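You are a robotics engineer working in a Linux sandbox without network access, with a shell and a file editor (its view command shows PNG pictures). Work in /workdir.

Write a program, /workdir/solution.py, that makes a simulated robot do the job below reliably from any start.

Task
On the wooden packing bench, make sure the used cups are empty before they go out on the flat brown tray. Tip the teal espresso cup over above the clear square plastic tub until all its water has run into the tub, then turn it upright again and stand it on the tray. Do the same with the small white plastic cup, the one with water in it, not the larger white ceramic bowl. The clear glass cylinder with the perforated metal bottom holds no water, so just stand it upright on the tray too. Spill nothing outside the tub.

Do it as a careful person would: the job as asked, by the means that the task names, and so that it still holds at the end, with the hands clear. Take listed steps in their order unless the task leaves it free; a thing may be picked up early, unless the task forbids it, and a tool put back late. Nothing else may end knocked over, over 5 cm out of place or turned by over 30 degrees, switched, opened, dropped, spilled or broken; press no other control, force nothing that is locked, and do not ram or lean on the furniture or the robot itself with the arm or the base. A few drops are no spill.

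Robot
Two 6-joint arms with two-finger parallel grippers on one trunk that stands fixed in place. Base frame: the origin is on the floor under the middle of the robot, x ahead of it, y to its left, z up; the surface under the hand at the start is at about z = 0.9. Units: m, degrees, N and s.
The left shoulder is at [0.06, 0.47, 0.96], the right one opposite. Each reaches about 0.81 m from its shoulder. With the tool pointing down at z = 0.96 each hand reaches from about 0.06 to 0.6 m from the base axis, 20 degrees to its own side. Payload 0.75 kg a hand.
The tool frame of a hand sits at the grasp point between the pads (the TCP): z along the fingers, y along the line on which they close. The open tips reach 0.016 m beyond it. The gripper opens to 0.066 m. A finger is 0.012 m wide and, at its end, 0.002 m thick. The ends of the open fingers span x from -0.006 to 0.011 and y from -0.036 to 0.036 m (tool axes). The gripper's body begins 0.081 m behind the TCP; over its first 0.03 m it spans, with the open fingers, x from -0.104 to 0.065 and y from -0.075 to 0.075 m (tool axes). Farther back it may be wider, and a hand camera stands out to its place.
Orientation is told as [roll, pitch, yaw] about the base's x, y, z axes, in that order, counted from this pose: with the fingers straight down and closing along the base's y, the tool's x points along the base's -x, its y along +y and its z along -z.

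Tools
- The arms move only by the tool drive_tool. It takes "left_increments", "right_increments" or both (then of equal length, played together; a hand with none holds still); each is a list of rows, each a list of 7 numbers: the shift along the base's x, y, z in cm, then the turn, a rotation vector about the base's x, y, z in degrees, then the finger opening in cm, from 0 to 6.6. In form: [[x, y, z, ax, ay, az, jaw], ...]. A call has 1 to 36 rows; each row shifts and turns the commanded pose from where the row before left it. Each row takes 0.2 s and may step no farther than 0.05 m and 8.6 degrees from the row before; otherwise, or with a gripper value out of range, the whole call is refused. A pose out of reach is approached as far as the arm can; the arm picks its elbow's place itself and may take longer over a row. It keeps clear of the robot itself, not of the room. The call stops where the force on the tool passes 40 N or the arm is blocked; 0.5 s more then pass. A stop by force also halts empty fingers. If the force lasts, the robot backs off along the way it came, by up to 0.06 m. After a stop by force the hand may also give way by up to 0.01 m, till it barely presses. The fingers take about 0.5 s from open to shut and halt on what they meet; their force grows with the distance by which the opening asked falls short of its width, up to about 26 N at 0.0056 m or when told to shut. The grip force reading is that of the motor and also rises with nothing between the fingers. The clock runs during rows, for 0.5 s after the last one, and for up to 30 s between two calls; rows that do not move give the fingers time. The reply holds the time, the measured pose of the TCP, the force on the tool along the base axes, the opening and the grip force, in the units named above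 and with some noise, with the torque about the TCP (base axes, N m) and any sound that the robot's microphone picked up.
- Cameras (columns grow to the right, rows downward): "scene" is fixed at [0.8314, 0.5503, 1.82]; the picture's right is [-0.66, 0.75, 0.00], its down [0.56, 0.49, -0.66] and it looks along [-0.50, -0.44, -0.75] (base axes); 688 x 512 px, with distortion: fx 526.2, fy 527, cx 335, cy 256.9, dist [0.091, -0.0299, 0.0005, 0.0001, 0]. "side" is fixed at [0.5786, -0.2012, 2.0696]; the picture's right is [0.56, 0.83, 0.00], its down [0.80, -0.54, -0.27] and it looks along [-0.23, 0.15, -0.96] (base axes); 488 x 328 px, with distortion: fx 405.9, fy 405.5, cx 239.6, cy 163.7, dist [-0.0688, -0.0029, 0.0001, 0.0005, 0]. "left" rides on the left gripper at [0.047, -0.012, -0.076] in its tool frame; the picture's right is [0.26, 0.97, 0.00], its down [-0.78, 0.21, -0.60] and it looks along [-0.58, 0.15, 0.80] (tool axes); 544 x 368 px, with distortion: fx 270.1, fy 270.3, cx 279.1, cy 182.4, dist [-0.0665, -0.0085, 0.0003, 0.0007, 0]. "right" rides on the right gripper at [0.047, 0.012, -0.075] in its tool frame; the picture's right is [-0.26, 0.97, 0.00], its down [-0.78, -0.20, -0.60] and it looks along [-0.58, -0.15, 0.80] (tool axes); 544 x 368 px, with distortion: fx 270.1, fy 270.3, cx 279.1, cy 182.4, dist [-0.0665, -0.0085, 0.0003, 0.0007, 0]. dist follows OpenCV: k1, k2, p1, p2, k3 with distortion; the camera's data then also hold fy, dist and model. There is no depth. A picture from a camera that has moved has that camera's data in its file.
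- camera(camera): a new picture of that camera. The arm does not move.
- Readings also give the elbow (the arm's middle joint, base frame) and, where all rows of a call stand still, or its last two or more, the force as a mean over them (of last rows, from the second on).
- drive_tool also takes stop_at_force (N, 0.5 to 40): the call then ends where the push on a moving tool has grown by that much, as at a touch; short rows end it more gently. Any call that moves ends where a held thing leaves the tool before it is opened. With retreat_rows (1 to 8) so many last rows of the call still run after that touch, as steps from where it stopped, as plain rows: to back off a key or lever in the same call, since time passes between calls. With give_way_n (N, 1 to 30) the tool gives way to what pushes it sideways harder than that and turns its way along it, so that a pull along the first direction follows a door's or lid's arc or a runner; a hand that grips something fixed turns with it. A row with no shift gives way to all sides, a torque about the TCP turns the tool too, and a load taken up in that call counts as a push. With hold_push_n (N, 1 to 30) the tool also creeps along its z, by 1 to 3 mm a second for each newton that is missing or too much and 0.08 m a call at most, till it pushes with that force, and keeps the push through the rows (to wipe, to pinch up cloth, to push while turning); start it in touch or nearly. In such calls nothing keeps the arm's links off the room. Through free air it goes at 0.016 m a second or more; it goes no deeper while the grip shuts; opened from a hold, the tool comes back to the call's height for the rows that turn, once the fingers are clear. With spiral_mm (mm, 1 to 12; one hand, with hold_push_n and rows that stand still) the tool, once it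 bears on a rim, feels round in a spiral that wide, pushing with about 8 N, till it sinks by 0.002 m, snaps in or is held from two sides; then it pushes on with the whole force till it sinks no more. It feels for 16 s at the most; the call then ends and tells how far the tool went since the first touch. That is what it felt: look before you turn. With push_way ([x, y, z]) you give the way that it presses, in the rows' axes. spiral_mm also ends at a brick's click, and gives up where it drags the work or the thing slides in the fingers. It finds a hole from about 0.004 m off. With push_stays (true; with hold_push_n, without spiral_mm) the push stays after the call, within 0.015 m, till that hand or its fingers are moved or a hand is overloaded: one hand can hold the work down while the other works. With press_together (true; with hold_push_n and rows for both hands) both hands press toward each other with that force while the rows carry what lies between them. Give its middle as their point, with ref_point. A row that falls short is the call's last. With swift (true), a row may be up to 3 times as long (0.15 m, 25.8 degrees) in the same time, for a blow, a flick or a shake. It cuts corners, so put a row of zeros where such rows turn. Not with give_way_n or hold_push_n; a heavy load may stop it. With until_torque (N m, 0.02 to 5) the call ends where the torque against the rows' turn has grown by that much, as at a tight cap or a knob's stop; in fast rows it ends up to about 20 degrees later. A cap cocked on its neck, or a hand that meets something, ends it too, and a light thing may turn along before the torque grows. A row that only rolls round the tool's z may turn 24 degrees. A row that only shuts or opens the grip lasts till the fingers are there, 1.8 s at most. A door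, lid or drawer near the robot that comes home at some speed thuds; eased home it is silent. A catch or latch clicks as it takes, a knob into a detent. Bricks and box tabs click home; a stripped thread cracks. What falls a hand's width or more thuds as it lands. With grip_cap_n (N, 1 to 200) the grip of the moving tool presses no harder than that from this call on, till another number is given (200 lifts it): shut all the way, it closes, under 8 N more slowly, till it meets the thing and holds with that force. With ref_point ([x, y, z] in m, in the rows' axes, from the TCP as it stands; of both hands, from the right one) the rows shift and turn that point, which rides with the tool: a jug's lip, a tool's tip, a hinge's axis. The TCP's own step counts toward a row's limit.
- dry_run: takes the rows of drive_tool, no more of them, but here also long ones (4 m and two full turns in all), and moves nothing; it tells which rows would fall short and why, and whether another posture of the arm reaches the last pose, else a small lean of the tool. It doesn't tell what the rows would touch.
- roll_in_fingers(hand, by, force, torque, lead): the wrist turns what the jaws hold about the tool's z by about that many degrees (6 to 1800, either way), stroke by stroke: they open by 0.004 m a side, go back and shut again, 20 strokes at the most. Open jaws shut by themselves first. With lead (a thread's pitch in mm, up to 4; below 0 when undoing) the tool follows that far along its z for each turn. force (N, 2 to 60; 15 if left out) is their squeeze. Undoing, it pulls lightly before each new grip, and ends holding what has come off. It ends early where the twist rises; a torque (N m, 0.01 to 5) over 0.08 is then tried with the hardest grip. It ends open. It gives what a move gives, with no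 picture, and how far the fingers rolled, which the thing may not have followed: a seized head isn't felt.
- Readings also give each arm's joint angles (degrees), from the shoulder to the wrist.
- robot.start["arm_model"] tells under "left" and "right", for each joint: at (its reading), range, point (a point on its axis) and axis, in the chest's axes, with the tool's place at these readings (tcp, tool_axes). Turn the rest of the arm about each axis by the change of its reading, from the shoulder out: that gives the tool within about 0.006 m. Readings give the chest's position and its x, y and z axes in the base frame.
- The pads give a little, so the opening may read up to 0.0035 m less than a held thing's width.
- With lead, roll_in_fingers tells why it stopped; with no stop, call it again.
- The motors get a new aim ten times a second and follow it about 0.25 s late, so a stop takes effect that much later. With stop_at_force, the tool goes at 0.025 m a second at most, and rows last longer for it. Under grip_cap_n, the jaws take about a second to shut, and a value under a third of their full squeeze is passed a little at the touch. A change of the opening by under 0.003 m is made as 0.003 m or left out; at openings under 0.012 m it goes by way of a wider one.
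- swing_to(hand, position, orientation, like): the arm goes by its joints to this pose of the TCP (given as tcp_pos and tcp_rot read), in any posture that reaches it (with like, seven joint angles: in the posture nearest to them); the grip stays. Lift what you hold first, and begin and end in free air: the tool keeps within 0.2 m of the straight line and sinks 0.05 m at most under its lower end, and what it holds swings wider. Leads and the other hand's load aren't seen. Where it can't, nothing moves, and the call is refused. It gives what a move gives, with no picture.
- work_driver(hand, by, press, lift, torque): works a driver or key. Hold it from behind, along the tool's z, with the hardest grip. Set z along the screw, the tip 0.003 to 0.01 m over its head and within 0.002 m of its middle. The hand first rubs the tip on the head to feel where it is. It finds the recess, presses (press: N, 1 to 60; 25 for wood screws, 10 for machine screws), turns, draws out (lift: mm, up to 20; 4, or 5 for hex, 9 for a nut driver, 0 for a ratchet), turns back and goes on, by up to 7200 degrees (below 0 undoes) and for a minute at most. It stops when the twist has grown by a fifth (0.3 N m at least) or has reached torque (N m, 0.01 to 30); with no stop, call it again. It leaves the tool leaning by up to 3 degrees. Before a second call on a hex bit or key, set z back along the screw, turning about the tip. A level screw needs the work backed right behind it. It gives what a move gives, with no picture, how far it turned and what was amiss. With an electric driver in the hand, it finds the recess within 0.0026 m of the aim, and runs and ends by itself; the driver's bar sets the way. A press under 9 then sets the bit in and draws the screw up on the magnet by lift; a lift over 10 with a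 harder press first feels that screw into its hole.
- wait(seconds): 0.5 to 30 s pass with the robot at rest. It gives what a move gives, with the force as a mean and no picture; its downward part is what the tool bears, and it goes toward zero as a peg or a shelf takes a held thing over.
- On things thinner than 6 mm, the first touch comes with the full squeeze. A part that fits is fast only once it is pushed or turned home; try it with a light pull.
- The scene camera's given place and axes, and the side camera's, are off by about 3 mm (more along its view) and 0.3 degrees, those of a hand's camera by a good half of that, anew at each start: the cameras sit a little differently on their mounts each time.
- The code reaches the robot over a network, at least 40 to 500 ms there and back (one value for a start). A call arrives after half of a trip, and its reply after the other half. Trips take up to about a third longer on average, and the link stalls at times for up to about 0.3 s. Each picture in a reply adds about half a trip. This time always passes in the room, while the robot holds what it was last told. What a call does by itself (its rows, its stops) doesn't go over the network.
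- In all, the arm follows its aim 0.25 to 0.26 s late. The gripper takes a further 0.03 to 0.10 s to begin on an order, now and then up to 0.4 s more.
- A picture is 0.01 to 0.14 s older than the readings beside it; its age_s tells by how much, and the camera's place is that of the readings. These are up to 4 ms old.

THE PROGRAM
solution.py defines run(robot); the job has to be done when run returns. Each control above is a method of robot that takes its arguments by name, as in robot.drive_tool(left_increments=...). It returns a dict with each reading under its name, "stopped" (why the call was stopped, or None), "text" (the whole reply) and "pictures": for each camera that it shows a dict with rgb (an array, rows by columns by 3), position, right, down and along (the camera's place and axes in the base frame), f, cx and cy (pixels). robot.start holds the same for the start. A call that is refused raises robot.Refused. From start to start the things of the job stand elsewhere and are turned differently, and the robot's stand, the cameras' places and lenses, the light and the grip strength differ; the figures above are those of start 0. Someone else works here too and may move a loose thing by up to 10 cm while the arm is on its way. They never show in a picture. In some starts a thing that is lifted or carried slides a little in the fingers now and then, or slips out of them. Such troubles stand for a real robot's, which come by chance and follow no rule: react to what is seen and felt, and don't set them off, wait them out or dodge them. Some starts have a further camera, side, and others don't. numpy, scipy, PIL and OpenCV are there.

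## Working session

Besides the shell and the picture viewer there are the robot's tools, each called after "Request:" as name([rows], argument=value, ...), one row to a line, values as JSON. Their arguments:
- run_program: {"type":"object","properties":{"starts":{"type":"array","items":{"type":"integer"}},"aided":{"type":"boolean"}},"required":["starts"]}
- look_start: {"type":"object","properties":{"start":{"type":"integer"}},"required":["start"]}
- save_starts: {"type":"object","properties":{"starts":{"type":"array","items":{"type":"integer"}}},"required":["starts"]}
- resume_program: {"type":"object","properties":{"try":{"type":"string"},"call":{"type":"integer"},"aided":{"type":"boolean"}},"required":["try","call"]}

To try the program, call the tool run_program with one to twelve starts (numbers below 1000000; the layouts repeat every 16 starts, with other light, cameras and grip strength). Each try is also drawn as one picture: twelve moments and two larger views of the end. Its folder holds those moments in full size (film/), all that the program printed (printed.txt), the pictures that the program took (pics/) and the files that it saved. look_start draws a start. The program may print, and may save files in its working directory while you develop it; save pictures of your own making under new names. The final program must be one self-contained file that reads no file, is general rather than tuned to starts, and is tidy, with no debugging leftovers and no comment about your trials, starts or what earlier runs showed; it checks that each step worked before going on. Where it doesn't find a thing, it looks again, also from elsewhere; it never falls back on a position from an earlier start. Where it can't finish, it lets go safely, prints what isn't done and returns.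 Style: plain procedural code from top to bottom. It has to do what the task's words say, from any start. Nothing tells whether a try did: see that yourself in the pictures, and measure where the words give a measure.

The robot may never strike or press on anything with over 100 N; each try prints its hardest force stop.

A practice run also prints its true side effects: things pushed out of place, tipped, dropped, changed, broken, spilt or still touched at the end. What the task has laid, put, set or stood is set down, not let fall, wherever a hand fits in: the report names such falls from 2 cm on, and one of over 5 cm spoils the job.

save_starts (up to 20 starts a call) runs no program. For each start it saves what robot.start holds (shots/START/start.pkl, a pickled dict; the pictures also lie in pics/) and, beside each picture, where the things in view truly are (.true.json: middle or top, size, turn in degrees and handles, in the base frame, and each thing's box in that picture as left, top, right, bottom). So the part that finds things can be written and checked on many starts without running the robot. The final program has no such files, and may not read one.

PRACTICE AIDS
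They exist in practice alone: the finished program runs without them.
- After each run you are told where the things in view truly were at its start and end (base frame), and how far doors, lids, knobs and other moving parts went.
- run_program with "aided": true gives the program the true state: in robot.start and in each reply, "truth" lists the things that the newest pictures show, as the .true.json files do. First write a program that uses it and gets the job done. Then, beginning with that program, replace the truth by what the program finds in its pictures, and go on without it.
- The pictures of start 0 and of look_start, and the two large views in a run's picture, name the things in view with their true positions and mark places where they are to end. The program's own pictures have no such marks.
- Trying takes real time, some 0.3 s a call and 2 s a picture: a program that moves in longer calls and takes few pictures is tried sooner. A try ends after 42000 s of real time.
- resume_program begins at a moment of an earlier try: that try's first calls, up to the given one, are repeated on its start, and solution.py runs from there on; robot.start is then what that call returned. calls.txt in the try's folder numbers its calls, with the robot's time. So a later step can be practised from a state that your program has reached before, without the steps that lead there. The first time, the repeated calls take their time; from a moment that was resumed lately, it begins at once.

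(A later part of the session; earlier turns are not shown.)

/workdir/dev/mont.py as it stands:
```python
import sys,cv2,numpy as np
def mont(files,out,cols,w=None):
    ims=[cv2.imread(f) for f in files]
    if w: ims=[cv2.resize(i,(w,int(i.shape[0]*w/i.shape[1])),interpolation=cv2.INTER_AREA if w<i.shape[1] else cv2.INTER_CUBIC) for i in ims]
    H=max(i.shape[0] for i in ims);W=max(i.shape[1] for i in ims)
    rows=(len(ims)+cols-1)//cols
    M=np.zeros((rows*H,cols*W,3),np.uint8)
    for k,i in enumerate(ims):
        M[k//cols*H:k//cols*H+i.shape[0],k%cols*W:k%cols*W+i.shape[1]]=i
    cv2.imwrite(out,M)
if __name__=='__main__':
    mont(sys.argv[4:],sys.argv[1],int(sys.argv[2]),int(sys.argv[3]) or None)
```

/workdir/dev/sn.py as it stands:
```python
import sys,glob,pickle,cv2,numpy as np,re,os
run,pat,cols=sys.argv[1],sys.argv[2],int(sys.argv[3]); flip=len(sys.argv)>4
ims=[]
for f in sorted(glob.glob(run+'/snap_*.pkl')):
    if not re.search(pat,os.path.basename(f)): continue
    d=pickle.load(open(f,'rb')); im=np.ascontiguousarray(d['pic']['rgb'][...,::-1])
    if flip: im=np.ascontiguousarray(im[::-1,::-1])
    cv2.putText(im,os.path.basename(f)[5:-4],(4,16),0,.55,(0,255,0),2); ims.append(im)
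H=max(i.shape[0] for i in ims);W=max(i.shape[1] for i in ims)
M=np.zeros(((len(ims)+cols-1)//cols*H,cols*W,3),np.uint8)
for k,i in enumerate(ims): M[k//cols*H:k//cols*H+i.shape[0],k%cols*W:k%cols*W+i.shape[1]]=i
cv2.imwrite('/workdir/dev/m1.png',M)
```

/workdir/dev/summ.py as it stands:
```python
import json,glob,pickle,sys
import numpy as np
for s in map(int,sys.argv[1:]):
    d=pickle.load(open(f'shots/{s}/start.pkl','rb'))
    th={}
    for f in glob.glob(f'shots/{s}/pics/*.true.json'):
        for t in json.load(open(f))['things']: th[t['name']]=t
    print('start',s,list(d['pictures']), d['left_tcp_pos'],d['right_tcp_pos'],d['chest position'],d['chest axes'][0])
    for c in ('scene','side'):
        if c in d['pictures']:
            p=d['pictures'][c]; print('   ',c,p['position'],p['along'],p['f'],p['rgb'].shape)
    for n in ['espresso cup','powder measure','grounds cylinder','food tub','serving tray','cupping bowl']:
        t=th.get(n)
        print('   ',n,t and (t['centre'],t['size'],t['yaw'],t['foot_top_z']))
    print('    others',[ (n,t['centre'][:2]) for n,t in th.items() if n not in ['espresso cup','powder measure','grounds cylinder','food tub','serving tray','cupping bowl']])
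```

```bash
cd /workdir; python3 dev/mont.py dev/m2.png 4 480 $(for s in 0 1 2 3 4 5 6 7 8 9 10 11 12 13 14 15; do echo shots/$s/pics/000_scene.png; done); python3 dev/summ.py 0 1 2 3 4 5 6 7 8 9 10 11 12 13 14 15 | grep -v others | grep -v cupping | cut -c1-150
```

```text
start 0 ['scene', 'right', 'left', 'side'] [0.3001, 0.4697, 1.1579] [0.3004, -0.4704, 1.1588] [-0.0001, -0.0, 0.96] [1.0, 0.0, 0.0]
    scene [0.8314 0.5503 1.82  ] [-0.4991 -0.4368 -0.7484] 526.2 (512, 688, 3)
    side [ 0.5786 -0.2012  2.0696] [-0.2277  0.1536 -0.9615] 405.9 (328, 488, 3)
    espresso cup ([0.282, -0.254, 0.928], [0.088, 0.061, 0.056], 96.0, [0.9, 0.956])
    powder measure ([0.402, -0.35, 0.923], [0.064, 0.064, 0.045], -29.0, [0.9, 0.945])
    grounds cylinder ([0.41, 0.53, 0.942], [0.07, 0.07, 0.085], 100.0, [0.9, 0.985])
    food tub ([0.463, -0.11, 0.947], [0.145, 0.145, 0.095], 90.0, [0.9, 0.995])
    serving tray ([0.38, 0.17, 0.908], [0.36, 0.27, 0.016], 90.0, [0.9, 0.916])
start 1 ['scene', 'right', 'left', 'side'] [0.3004, 0.4702, 1.1585] [0.3005, -0.4695, 1.158] [0.0002, -0.0001, 0.96] [1.0, 0.0, 0.0]
    scene [0.2737 0.5415 1.9545] [ 0.1168 -0.536  -0.8361] 455.6 (512, 688, 3)
    side [0.6763 0.1015 2.1115] [-0.2721 -0.1192 -0.9549] 364.1 (328, 488, 3)
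    espresso cup ([0.513, -0.496, 0.928], [0.088, 0.061, 0.056], -80.0, [0.9, 0.956])
    powder measure ([0.518, -0.396, 0.923], [0.064, 0.064, 0.045], 5.0, [0.9, 0.945])
    grounds cylinder ([0.46, 0.374, 0.942], [0.07, 0.07, 0.085], 91.0, [0.9, 0.985])
    food tub ([0.546, -0.265, 0.947], [0.145, 0.145, 0.095], 90.0, [0.9, 0.995])
    serving tray ([0.48, 0.02, 0.908], [0.36, 0.27, 0.016], 90.0, [0.9, 0.916])
start 2 ['scene', 'right', 'left', 'side'] [0.3003, 0.4697, 1.158] [0.3004, -0.4702, 1.1582] [-0.0001, -0.0, 0.96] [1.0, 0.0, 0.0]
    scene [1.0488 0.462  1.6718] [-0.7072 -0.4196 -0.569 ] 550.3 (512, 688, 3)
    side [ 0.5039 -0.1345  2.1135] [-0.1483  0.0298 -0.9885] 415.9 (328, 488, 3)
    espresso cup ([0.391, -0.442, 0.928], [0.088, 0.061, 0.056], -6.0, [0.9, 0.956])
    powder measure ([0.5, -0.427, 0.923], [0.064, 0.064, 0.045], -168.0, [0.9, 0.945])
    grounds cylinder ([0.511, 0.283, 0.942], [0.07, 0.07, 0.085], 1.0, [0.9, 0.985])
    food tub ([0.449, -0.272, 0.947], [0.145, 0.145, 0.095], -67.0, [0.9, 0.995])
    serving tray ([0.43, 0.02, 0.908], [0.36, 0.27, 0.016], 90.0, [0.9, 0.916])
start 3 ['scene', 'right', 'left', 'side'] [0.3, 0.4698, 1.1585] [0.3007, -0.4697, 1.158] [-0.0, 0.0, 0.96] [1.0, 0.0, 0.0]
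    scene [0.8662 0.4324 1.9337] [-0.4171 -0.4345 -0.7983] 603.4 (512, 688, 3)
    side [ 0.0184 -0.0253  2.0857] [ 0.3631  0.0256 -0.9314] 375.7 (328, 488, 3)
    espresso cup ([0.439, -0.403, 0.928], [0.088, 0.061, 0.056], 72.0, [0.9, 0.956])
    powder measure ([0.577, -0.453, 0.923], [0.064, 0.064, 0.045], 19.0, [0.9, 0.945])
    grounds cylinder ([0.419, 0.402, 0.942], [0.07, 0.07, 0.085], 69.0, [0.9, 0.985])
    food tub ([0.49, -0.2, 0.947], [0.145, 0.145, 0.095], 90.0, [0.9, 0.995])
    serving tray ([0.48, 0.07, 0.908], [0.36, 0.27, 0.016], 90.0, [0.9, 0.916])
start 4 ['scene', 'right', 'left', 'side'] [0.3001, 0.4701, 1.1579] [0.3, -0.4704, 1.158] [0.0, 0.0001, 0.9599] [1.0, 0.0, 0.0]
    scene [ 1.1313 -0.4508  1.7359] [-0.6601  0.3017 -0.688 ] 594.8 (512, 688, 3)
    side [0.7196 0.2194 2.0933] [-0.3346 -0.2487 -0.9089] 378.0 (328, 488, 3)
    espresso cup ([0.395, -0.461, 0.928], [0.088, 0.061, 0.056], 162.0, [0.9, 0.956])
    powder measure ([0.575, -0.488, 0.923], [0.064, 0.064, 0.045], 25.0, [0.9, 0.945])
    grounds cylinder ([0.496, 0.275, 0.942], [0.07, 0.07, 0.085], 43.0, [0.9, 0.985])
    food tub ([0.55, -0.274, 0.947], [0.145, 0.145, 0.095], 4.0, [0.9, 0.995])
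    serving tray ([0.48, 0.02, 0.908], [0.36, 0.27, 0.016], 90.0, [0.9, 0.916])
start 5 ['scene', 'right', 'left', 'side'] [0.3, 0.4698, 1.1586] [0.3005, -0.4702, 1.1581] [0.0001, -0.0001, 0.96] [1.0, 0.0, 0.0]
    scene [1.1745 0.0904 1.7486] [-0.7792 -0.1301 -0.6132] 506.7 (512, 688, 3)
    side [0.5659 0.0466 2.1544] [-0.1853 -0.1739 -0.9672] 362.6 (328, 488, 3)
    espresso cup ([0.361, -0.454, 0.928], [0.088, 0.061, 0.056], 34.0, [0.9, 0.956])
    powder measure ([0.518, -0.495, 0.923], [0.064, 0.064, 0.045], 158.0, [0.9, 0.945])
    grounds cylinder ([0.386, 0.358, 0.942], [0.07, 0.07, 0.085], -4.0, [0.9, 0.985])
    food tub ([0.489, -0.282, 0.947], [0.145, 0.145, 0.095], -4.0, [0.9, 0.995])
    serving tray ([0.43, 0.02, 0.908], [0.36, 0.27, 0.016], 90.0, [0.9, 0.916])
start 6 ['scene', 'right', 'left', 'side'] [0.3002, 0.4697, 1.158] [0.3002, -0.4704, 1.1581] [0.0001, -0.0, 0.9601] [1.0, 0.0, 0.0]
    scene [0.8339 0.1882 1.9688] [-0.5486 -0.2067 -0.8101] 521.3 (512, 688, 3)
    side [0.118  0.3106 2.0729] [ 0.0988 -0.3315 -0.9383] 276.8 (328, 488, 3)
    espresso cup ([0.32, -0.52, 0.928], [0.088, 0.061, 0.056], -57.0, [0.9, 0.956])
    powder measure ([0.428, -0.481, 0.923], [0.064, 0.064, 0.045], 53.0, [0.9, 0.945])
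    grounds cylinder ([0.307, 0.405, 0.942], [0.07, 0.07, 0.085], -126.0, [0.9, 0.985])
    food tub ([0.417, -0.261, 0.947], [0.145, 0.145, 0.095], 176.0, [0.9, 0.995])
    serving tray ([0.38, 0.02, 0.908], [0.36, 0.27, 0.016], 90.0, [0.9, 0.916])
start 7 ['scene', 'right', 'left', 'side'] [0.3006, 0.4695, 1.1582] [0.3, -0.4697, 1.1586] [-0.0001, 0.0001, 0.96] [1.0, 0.0, 0.0]
    scene [ 0.9495 -0.0165  1.8852] [-0.6136  0.0114 -0.7896] 545.6 (512, 688, 3)
    side [4.0000e-04 1.6360e-01 2.0456e+00] [ 0.3573 -0.1533 -0.9213] 399.6 (328, 488, 3)
    espresso cup ([0.343, -0.276, 0.928], [0.088, 0.061, 0.056], -20.0, [0.9, 0.956])
    powder measure ([0.487, -0.229, 0.923], [0.064, 0.064, 0.045], 68.0, [0.9, 0.945])
    grounds cylinder ([0.409, 0.46, 0.942], [0.07, 0.07, 0.085], -154.0, [0.9, 0.985])
    food tub ([0.439, -0.067, 0.947], [0.145, 0.145, 0.095], 88.0, [0.9, 0.995])
    serving tray ([0.43, 0.22, 0.908], [0.36, 0.27, 0.016], 90.0, [0.9, 0.916])
start 8 ['scene', 'right', 'left', 'side'] [0.3005, 0.4702, 1.1582] [0.3004, -0.4699, 1.1587] [-0.0, -0.0001, 0.96] [1.0, 0.0, 0.0]
    scene [ 1.4658 -0.034   1.8138] [-0.8512  0.0131 -0.5247] 681.0 (512, 688, 3)
    side [ 1.6990e-01 -2.0000e-04  2.1348e+00] [ 0.1323 -0.0188 -0.991 ] 404.0 (328, 488, 3)
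    espresso cup ([0.381, -0.454, 0.928], [0.088, 0.061, 0.056], -84.0, [0.9, 0.956])
    powder measure ([0.325, -0.339, 0.923], [0.064, 0.064, 0.045], 66.0, [0.9, 0.945])
    grounds cylinder ([0.337, 0.452, 0.942], [0.07, 0.07, 0.085], -76.0, [0.9, 0.985])
    food tub ([0.39, -0.2, 0.947], [0.145, 0.145, 0.095], 90.0, [0.9, 0.995])
    serving tray ([0.38, 0.07, 0.908], [0.36, 0.27, 0.016], 90.0, [0.9, 0.916])
start 9 ['scene', 'right', 'left', 'side'] [0.3001, 0.4702, 1.1578] [0.3005, -0.4696, 1.1585] [0.0, 0.0001, 0.9601] [1.0, 0.0, 0.0]
    scene [0.9651 0.7476 2.1203] [-0.4115 -0.5124 -0.7537] 681.0 (512, 688, 3)
    side [0.7721 0.1003 2.0784] [-0.3779 -0.1197 -0.9181] 362.0 (328, 488, 3)
    espresso cup ([0.389, -0.469, 0.928], [0.088, 0.061, 0.056], -170.0, [0.9, 0.956])
    powder measure ([0.565, -0.452, 0.923], [0.064, 0.064, 0.045], 71.0, [0.9, 0.945])
    grounds cylinder ([0.507, 0.43, 0.942], [0.07, 0.07, 0.085], 42.0, [0.9, 0.985])
    food tub ([0.464, -0.274, 0.947], [0.145, 0.145, 0.095], -14.0, [0.9, 0.995])
    serving tray ([0.48, 0.07, 0.908], [0.36, 0.27, 0.016], 90.0, [0.9, 0.916])
start 10 ['scene', 'right', 'left', 'side'] [0.3006, 0.4699, 1.1581] [0.3002, -0.4698, 1.1581] [0.0, 0.0003, 0.96] [1.0, 0.0, 0.0]
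    scene [ 0.9518 -0.1895  1.97  ] [-0.5662  0.0934 -0.819 ] 531.4 (512, 688, 3)
    side [0.4415 0.1484 2.1615] [-0.068  -0.222  -0.9727] 321.4 (328, 488, 3)
    espresso cup ([0.346, -0.501, 0.928], [0.088, 0.061, 0.056], -84.0, [0.9, 0.956])
    powder measure ([0.47, -0.53, 0.923], [0.064, 0.064, 0.045], -53.0, [0.9, 0.945])
    grounds cylinder ([0.472, 0.263, 0.942], [0.07, 0.07, 0.085], -68.0, [0.9, 0.985])
    food tub ([0.4, -0.289, 0.947], [0.145, 0.145, 0.095], 164.0, [0.9, 0.995])
    serving tray ([0.407, 0.003, 0.908], [0.36, 0.27, 0.016], -88.0, [0.9, 0.916])
start 11 ['scene', 'right', 'left', 'side'] [0.3003, 0.4697, 1.1585] [0.3008, -0.4699, 1.1581] [0.0, -0.0, 0.96] [1.0, 0.0, 0.0]
    scene [-0.2049  0.6165  1.7604] [ 0.4665 -0.5619 -0.6831] 480.9 (512, 688, 3)
    side [-0.0409  0.0251  2.0704] [ 0.3742 -0.0233 -0.9271] 377.1 (328, 488, 3)
    espresso cup ([0.312, -0.357, 0.928], [0.088, 0.061, 0.056], 73.0, [0.9, 0.956])
    powder measure ([0.403, -0.252, 0.923], [0.064, 0.064, 0.045], 69.0, [0.9, 0.945])
    grounds cylinder ([0.32, 0.491, 0.942], [0.07, 0.07, 0.085], -43.0, [0.9, 0.985])
    food tub ([0.448, -0.104, 0.947], [0.145, 0.145, 0.095], 98.0, [0.9, 0.995])
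    serving tray ([0.38, 0.17, 0.908], [0.36, 0.27, 0.016], 90.0, [0.9, 0.916])
start 12 ['scene', 'right', 'left', 'side'] [0.3002, 0.4698, 1.1583] [0.3004, -0.4697, 1.1583] [-0.0, -0.0002, 0.96] [1.0, 0.0, 0.0]
    scene [0.7082 0.3812 1.9189] [-0.4089 -0.4138 -0.8134] 569.2 (512, 688, 3)
    side [ 0.0174 -0.2763  2.0311] [ 0.2275  0.113  -0.9672] 412.2 (328, 488, 3)
    espresso cup ([0.292, -0.433, 0.928], [0.088, 0.061, 0.056], -10.0, [0.9, 0.956])
    powder measure ([0.43, -0.377, 0.923], [0.064, 0.064, 0.045], -69.0, [0.9, 0.945])
    grounds cylinder ([0.335, 0.354, 0.942], [0.07, 0.07, 0.085], -47.0, [0.9, 0.985])
    food tub ([0.39, -0.2, 0.947], [0.145, 0.145, 0.095], 90.0, [0.9, 0.995])
    serving tray ([0.38, 0.07, 0.908], [0.36, 0.27, 0.016], 90.0, [0.9, 0.916])
start 13 ['scene', 'right', 'left', 'side'] [0.3004, 0.4701, 1.1584] [0.3006, -0.4699, 1.1584] [-0.0001, -0.0, 0.9599] [1.0, 0.0, 0.0]
    scene [ 1.2452 -0.2287  1.7394] [-0.7829  0.1008 -0.6139] 541.1 (512, 688, 3)
    side [ 0.7212 -0.009   2.1426] [-0.3277 -0.0587 -0.943 ] 350.5 (328, 488, 3)
    espresso cup ([0.413, -0.466, 0.928], [0.088, 0.061, 0.056], 96.0, [0.9, 0.956])
    powder measure ([0.554, -0.538, 0.923], [0.064, 0.064, 0.045], -55.0, [0.9, 0.945])
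    grounds cylinder ([0.435, 0.224, 0.942], [0.07, 0.07, 0.085], 162.0, [0.9, 0.985])
    food tub ([0.49, -0.3, 0.947], [0.145, 0.145, 0.095], 90.0, [0.9, 0.995])
    serving tray ([0.48, -0.03, 0.908], [0.36, 0.27, 0.016], 90.0, [0.9, 0.916])
start 14 ['scene', 'right', 'left', 'side'] [0.3002, 0.4699, 1.1583] [0.3005, -0.4701, 1.1581] [0.0001, -0.0001, 0.96] [1.0, 0.0, 0.0]
    scene [0.3871 0.5934 1.9536] [-0.0362 -0.5746 -0.8177] 490.6 (512, 688, 3)
    side [-0.0164  0.0821  2.0869] [ 0.4034 -0.081  -0.9114] 387.5 (328, 488, 3)
    espresso cup ([0.393, -0.419, 0.928], [0.088, 0.061, 0.056], -27.0, [0.9, 0.956])
    powder measure ([0.505, -0.482, 0.923], [0.064, 0.064, 0.045], -79.0, [0.9, 0.945])
    grounds cylinder ([0.422, 0.311, 0.942], [0.07, 0.07, 0.085], 40.0, [0.9, 0.985])
    food tub ([0.428, -0.277, 0.947], [0.145, 0.145, 0.095], 179.0, [0.9, 0.995])
    serving tray ([0.43, 0.02, 0.908], [0.36, 0.27, 0.016], 90.0, [0.9, 0.916])
start 15 ['scene', 'right', 'left', 'side'] [0.3002, 0.4705, 1.1582] [0.3006, -0.4697, 1.1583] [0.0001, 0.0001, 0.9601] [1.0, 0.0, 0.0]
    scene [0.9918 0.1559 1.8607] [-0.6574 -0.1365 -0.7411] 553.2 (512, 688, 3)
    side [-0.0333  0.0073  2.0486] [ 0.4078 -0.0107 -0.913 ] 370.0 (328, 488, 3)
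    espresso cup ([0.387, -0.414, 0.928], [0.088, 0.061, 0.056], 143.0, [0.9, 0.956])
    powder measure ([0.459, -0.276, 0.923], [0.064, 0.064, 0.045], 1.0, [0.9, 0.945])
    grounds cylinder ([0.355, 0.458, 0.942], [0.07, 0.07, 0.085], -17.0, [0.9, 0.985])
    food tub ([0.458, -0.153, 0.947], [0.145, 0.145, 0.095], -177.0, [0.9, 0.995])
    serving tray ([0.4, 0.199, 0.908], [0.36, 0.27, 0.016], -91.0, [0.9, 0.916])
```

View /workdir/dev/m2.png

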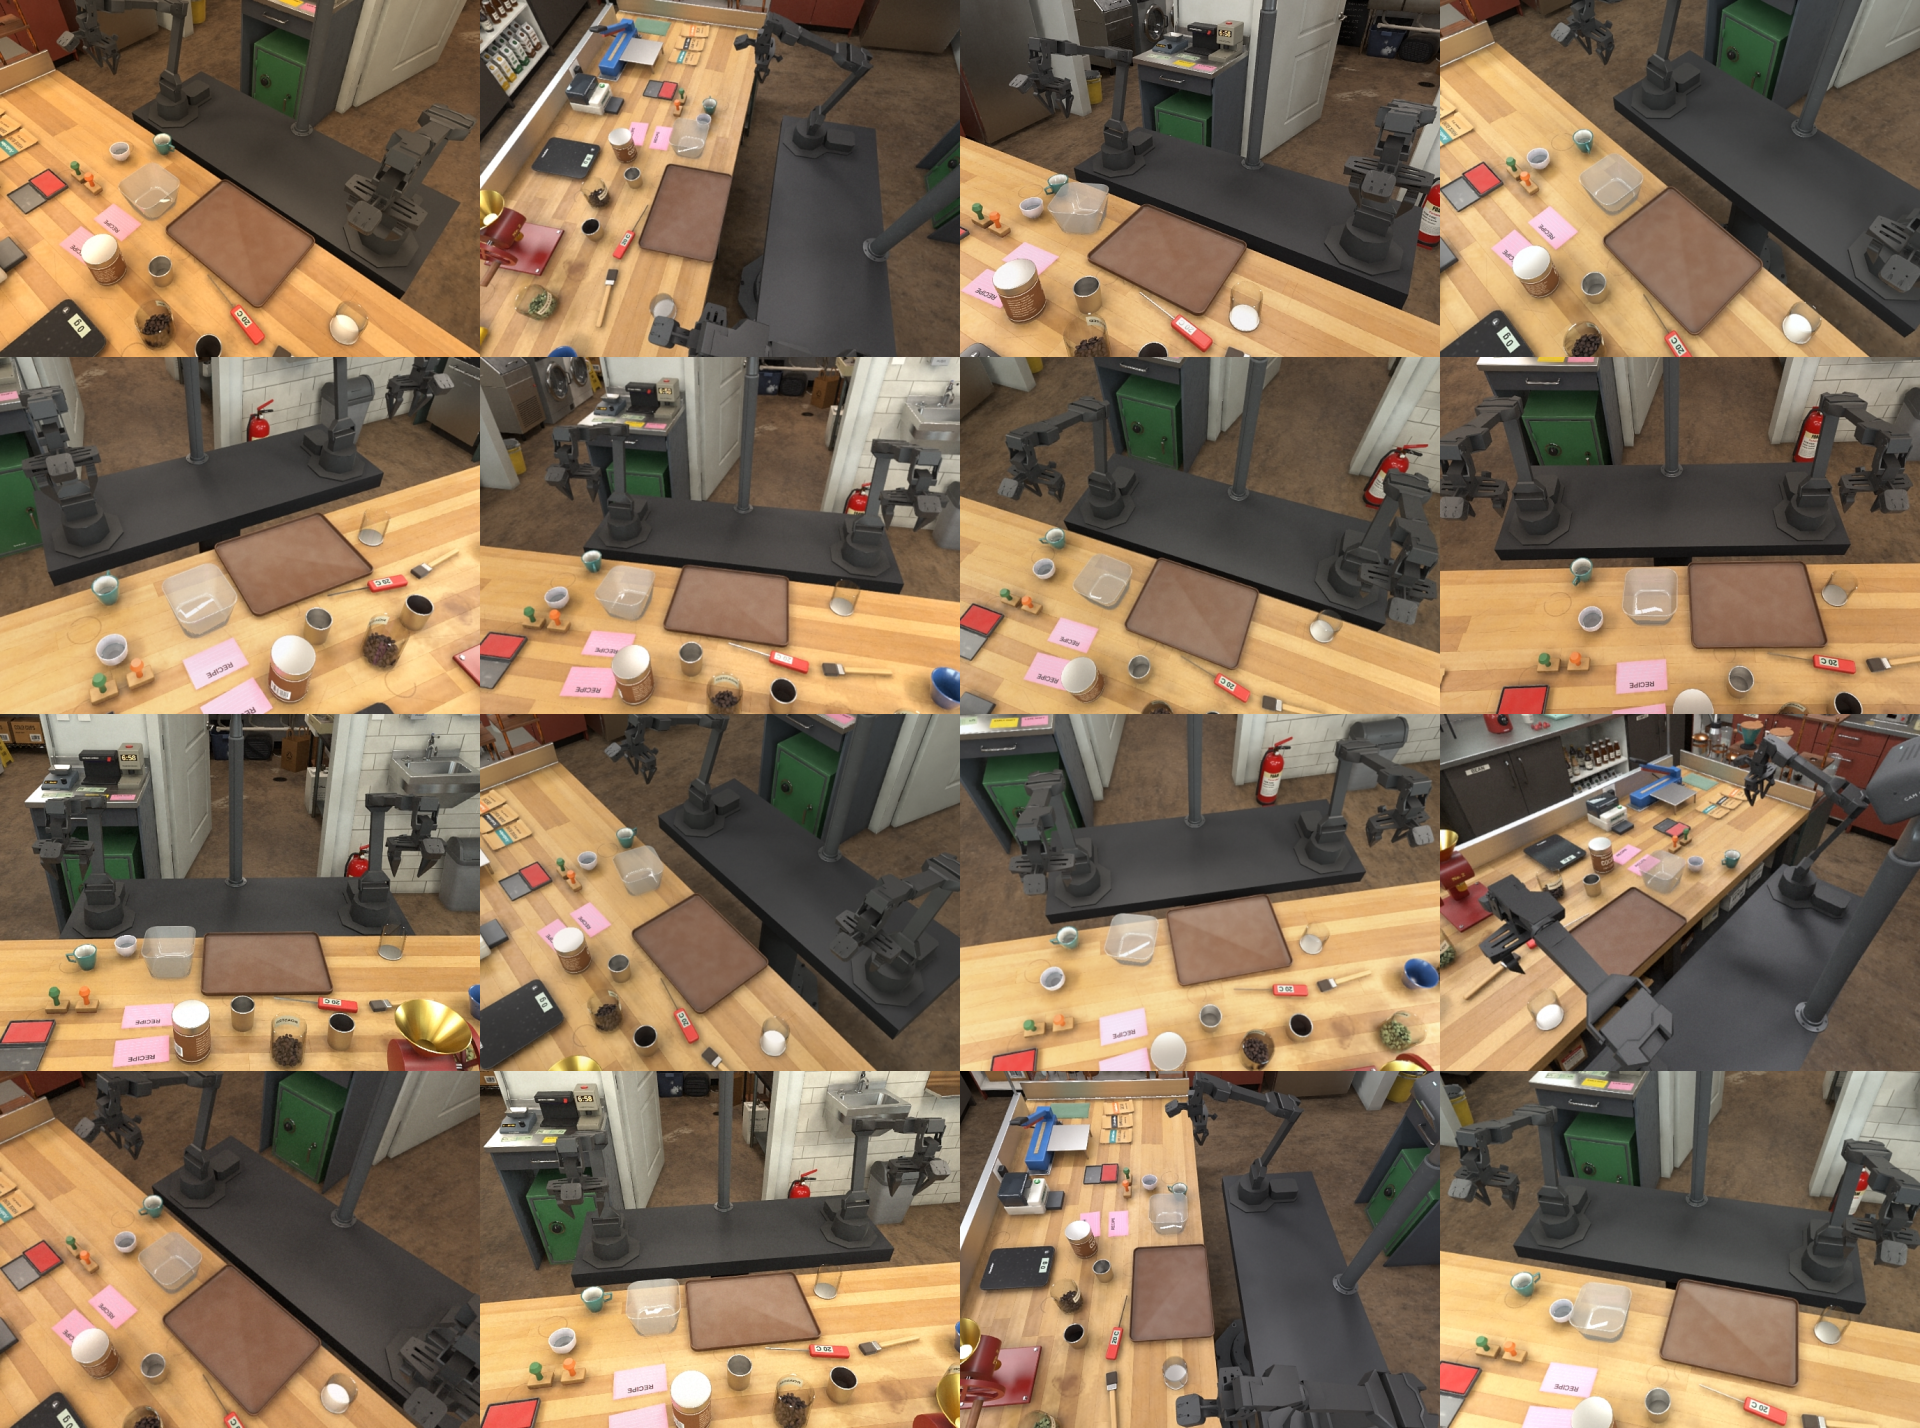

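```bash
cd /workdir; ls runs/004_start2 runs/005_start2 runs/006_start2 | tr '\n' ' '; python3 dev/sn.py runs/004_start2 'right|left' 4; cp dev/m1.png dev/m2.png; python3 dev/sn.py runs/006_start2 'right|left' 4
```

```text
runs/004_start2: calls.txt film film.png pics printed.txt snap_01_left_glass0.1.pkl snap_02_left_glass0.05.pkl snap_03_left_glass0.025.pkl snap_04_right_white0_0.1.pkl snap_05_right_white0_0.05.pkl snap_06_right_white0_0.025.pkl snap_07_right_esp0_0.1.pkl snap_08_right_esp0_0.05.pkl snap_09_right_esp0_0.025.pkl snap_10_right_white20_0.1.pkl snap_11_right_white20_0.05.pkl snap_12_right_white20_0.025.pkl snap_13_right_esp20_0.1.pkl snap_14_right_esp20_0.05.pkl snap_15_right_esp20_0.025.pkl snap_16_scene_.pkl snap_17_left_gr1.pkl snap_18_scene_.pkl snap_19_left_gr2.pkl snap_20_scene_.pkl solution.py  runs/005_start2: calls.txt film film.png pics printed.txt snap_01_right_esppre.pkl snap_02_right_espat.pkl snap_03_right_espshut.pkl snap_04_right_espup.pkl snap_05_scene_espup.pkl snap_06_right_espover.pkl snap_07_right_esp30.pkl snap_08_left_esp30.pkl snap_09_right_esp45.pkl snap_10_left_esp45.pkl snap_11_right_esp60.pkl snap_12_left_esp60.pkl snap_13_right_esp75.pkl snap_14_left_esp75.pkl snap_15_right_esp90.pkl snap_16_left_esp90.pkl snap_17_right_esp105.pkl snap_18_left_esp105.pkl snap_19_right_esp115.pkl snap_20_left_esp115.pkl snap_21_right_espend.pkl snap_22_scene_espend.pkl snap_23_right_espback.pkl snap_24_right_espdown.pkl snap_25_right_espopen.pkl snap_26_scene_espdone.pkl snap_27_right_whitepre.pkl snap_28_right_whiteat.pkl snap_29_right_whiteshut.pkl snap_30_right_whiteup.pkl snap_31_scene_whiteup.pkl snap_32_right_whiteover.pkl snap_33_right_white30.pkl snap_34_left_white30.pkl snap_35_right_white45.pkl snap_36_left_white45.pkl snap_37_right_white60.pkl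 snap_38_left_white60.pkl snap_39_right_white75.pkl snap_40_left_white75.pkl snap_41_right_white90.pkl snap_42_left_white90.pkl snap_43_right_white105.pkl snap_44_left_white105.pkl snap_45_right_white115.pkl snap_46_left_white115.pkl snap_47_right_whiteend.pkl snap_48_scene_whiteend.pkl snap_49_right_whiteback.pkl snap_50_right_whitedown.pkl snap_51_right_whiteopen.pkl snap_52_scene_whitedone.pkl solution.py  runs/006_start2: calls.txt film film.png pics printed.txt snap_01_left_before.pkl snap_02_scene_before.pkl snap_03_left_esp40.pkl snap_04_right_esp40.pkl snap_05_left_esp90.pkl snap_06_right_esp90.pkl snap_07_scene_esp90.pkl snap_08_right_espend.pkl snap_09_left_espend.pkl snap_10_right_espback.pkl snap_11_left_espafter.pkl snap_12_scene_espafter.pkl snap_13_left_white40.pkl snap_14_right_white40.pkl snap_15_left_white90.pkl snap_16_right_white90.pkl snap_17_scene_white90.pkl snap_18_right_whiteend.pkl snap_19_left_whiteend.pkl snap_20_right_whiteback.pkl snap_21_left_whiteafter.pkl snap_22_scene_whiteafter.pkl solution.py 
```

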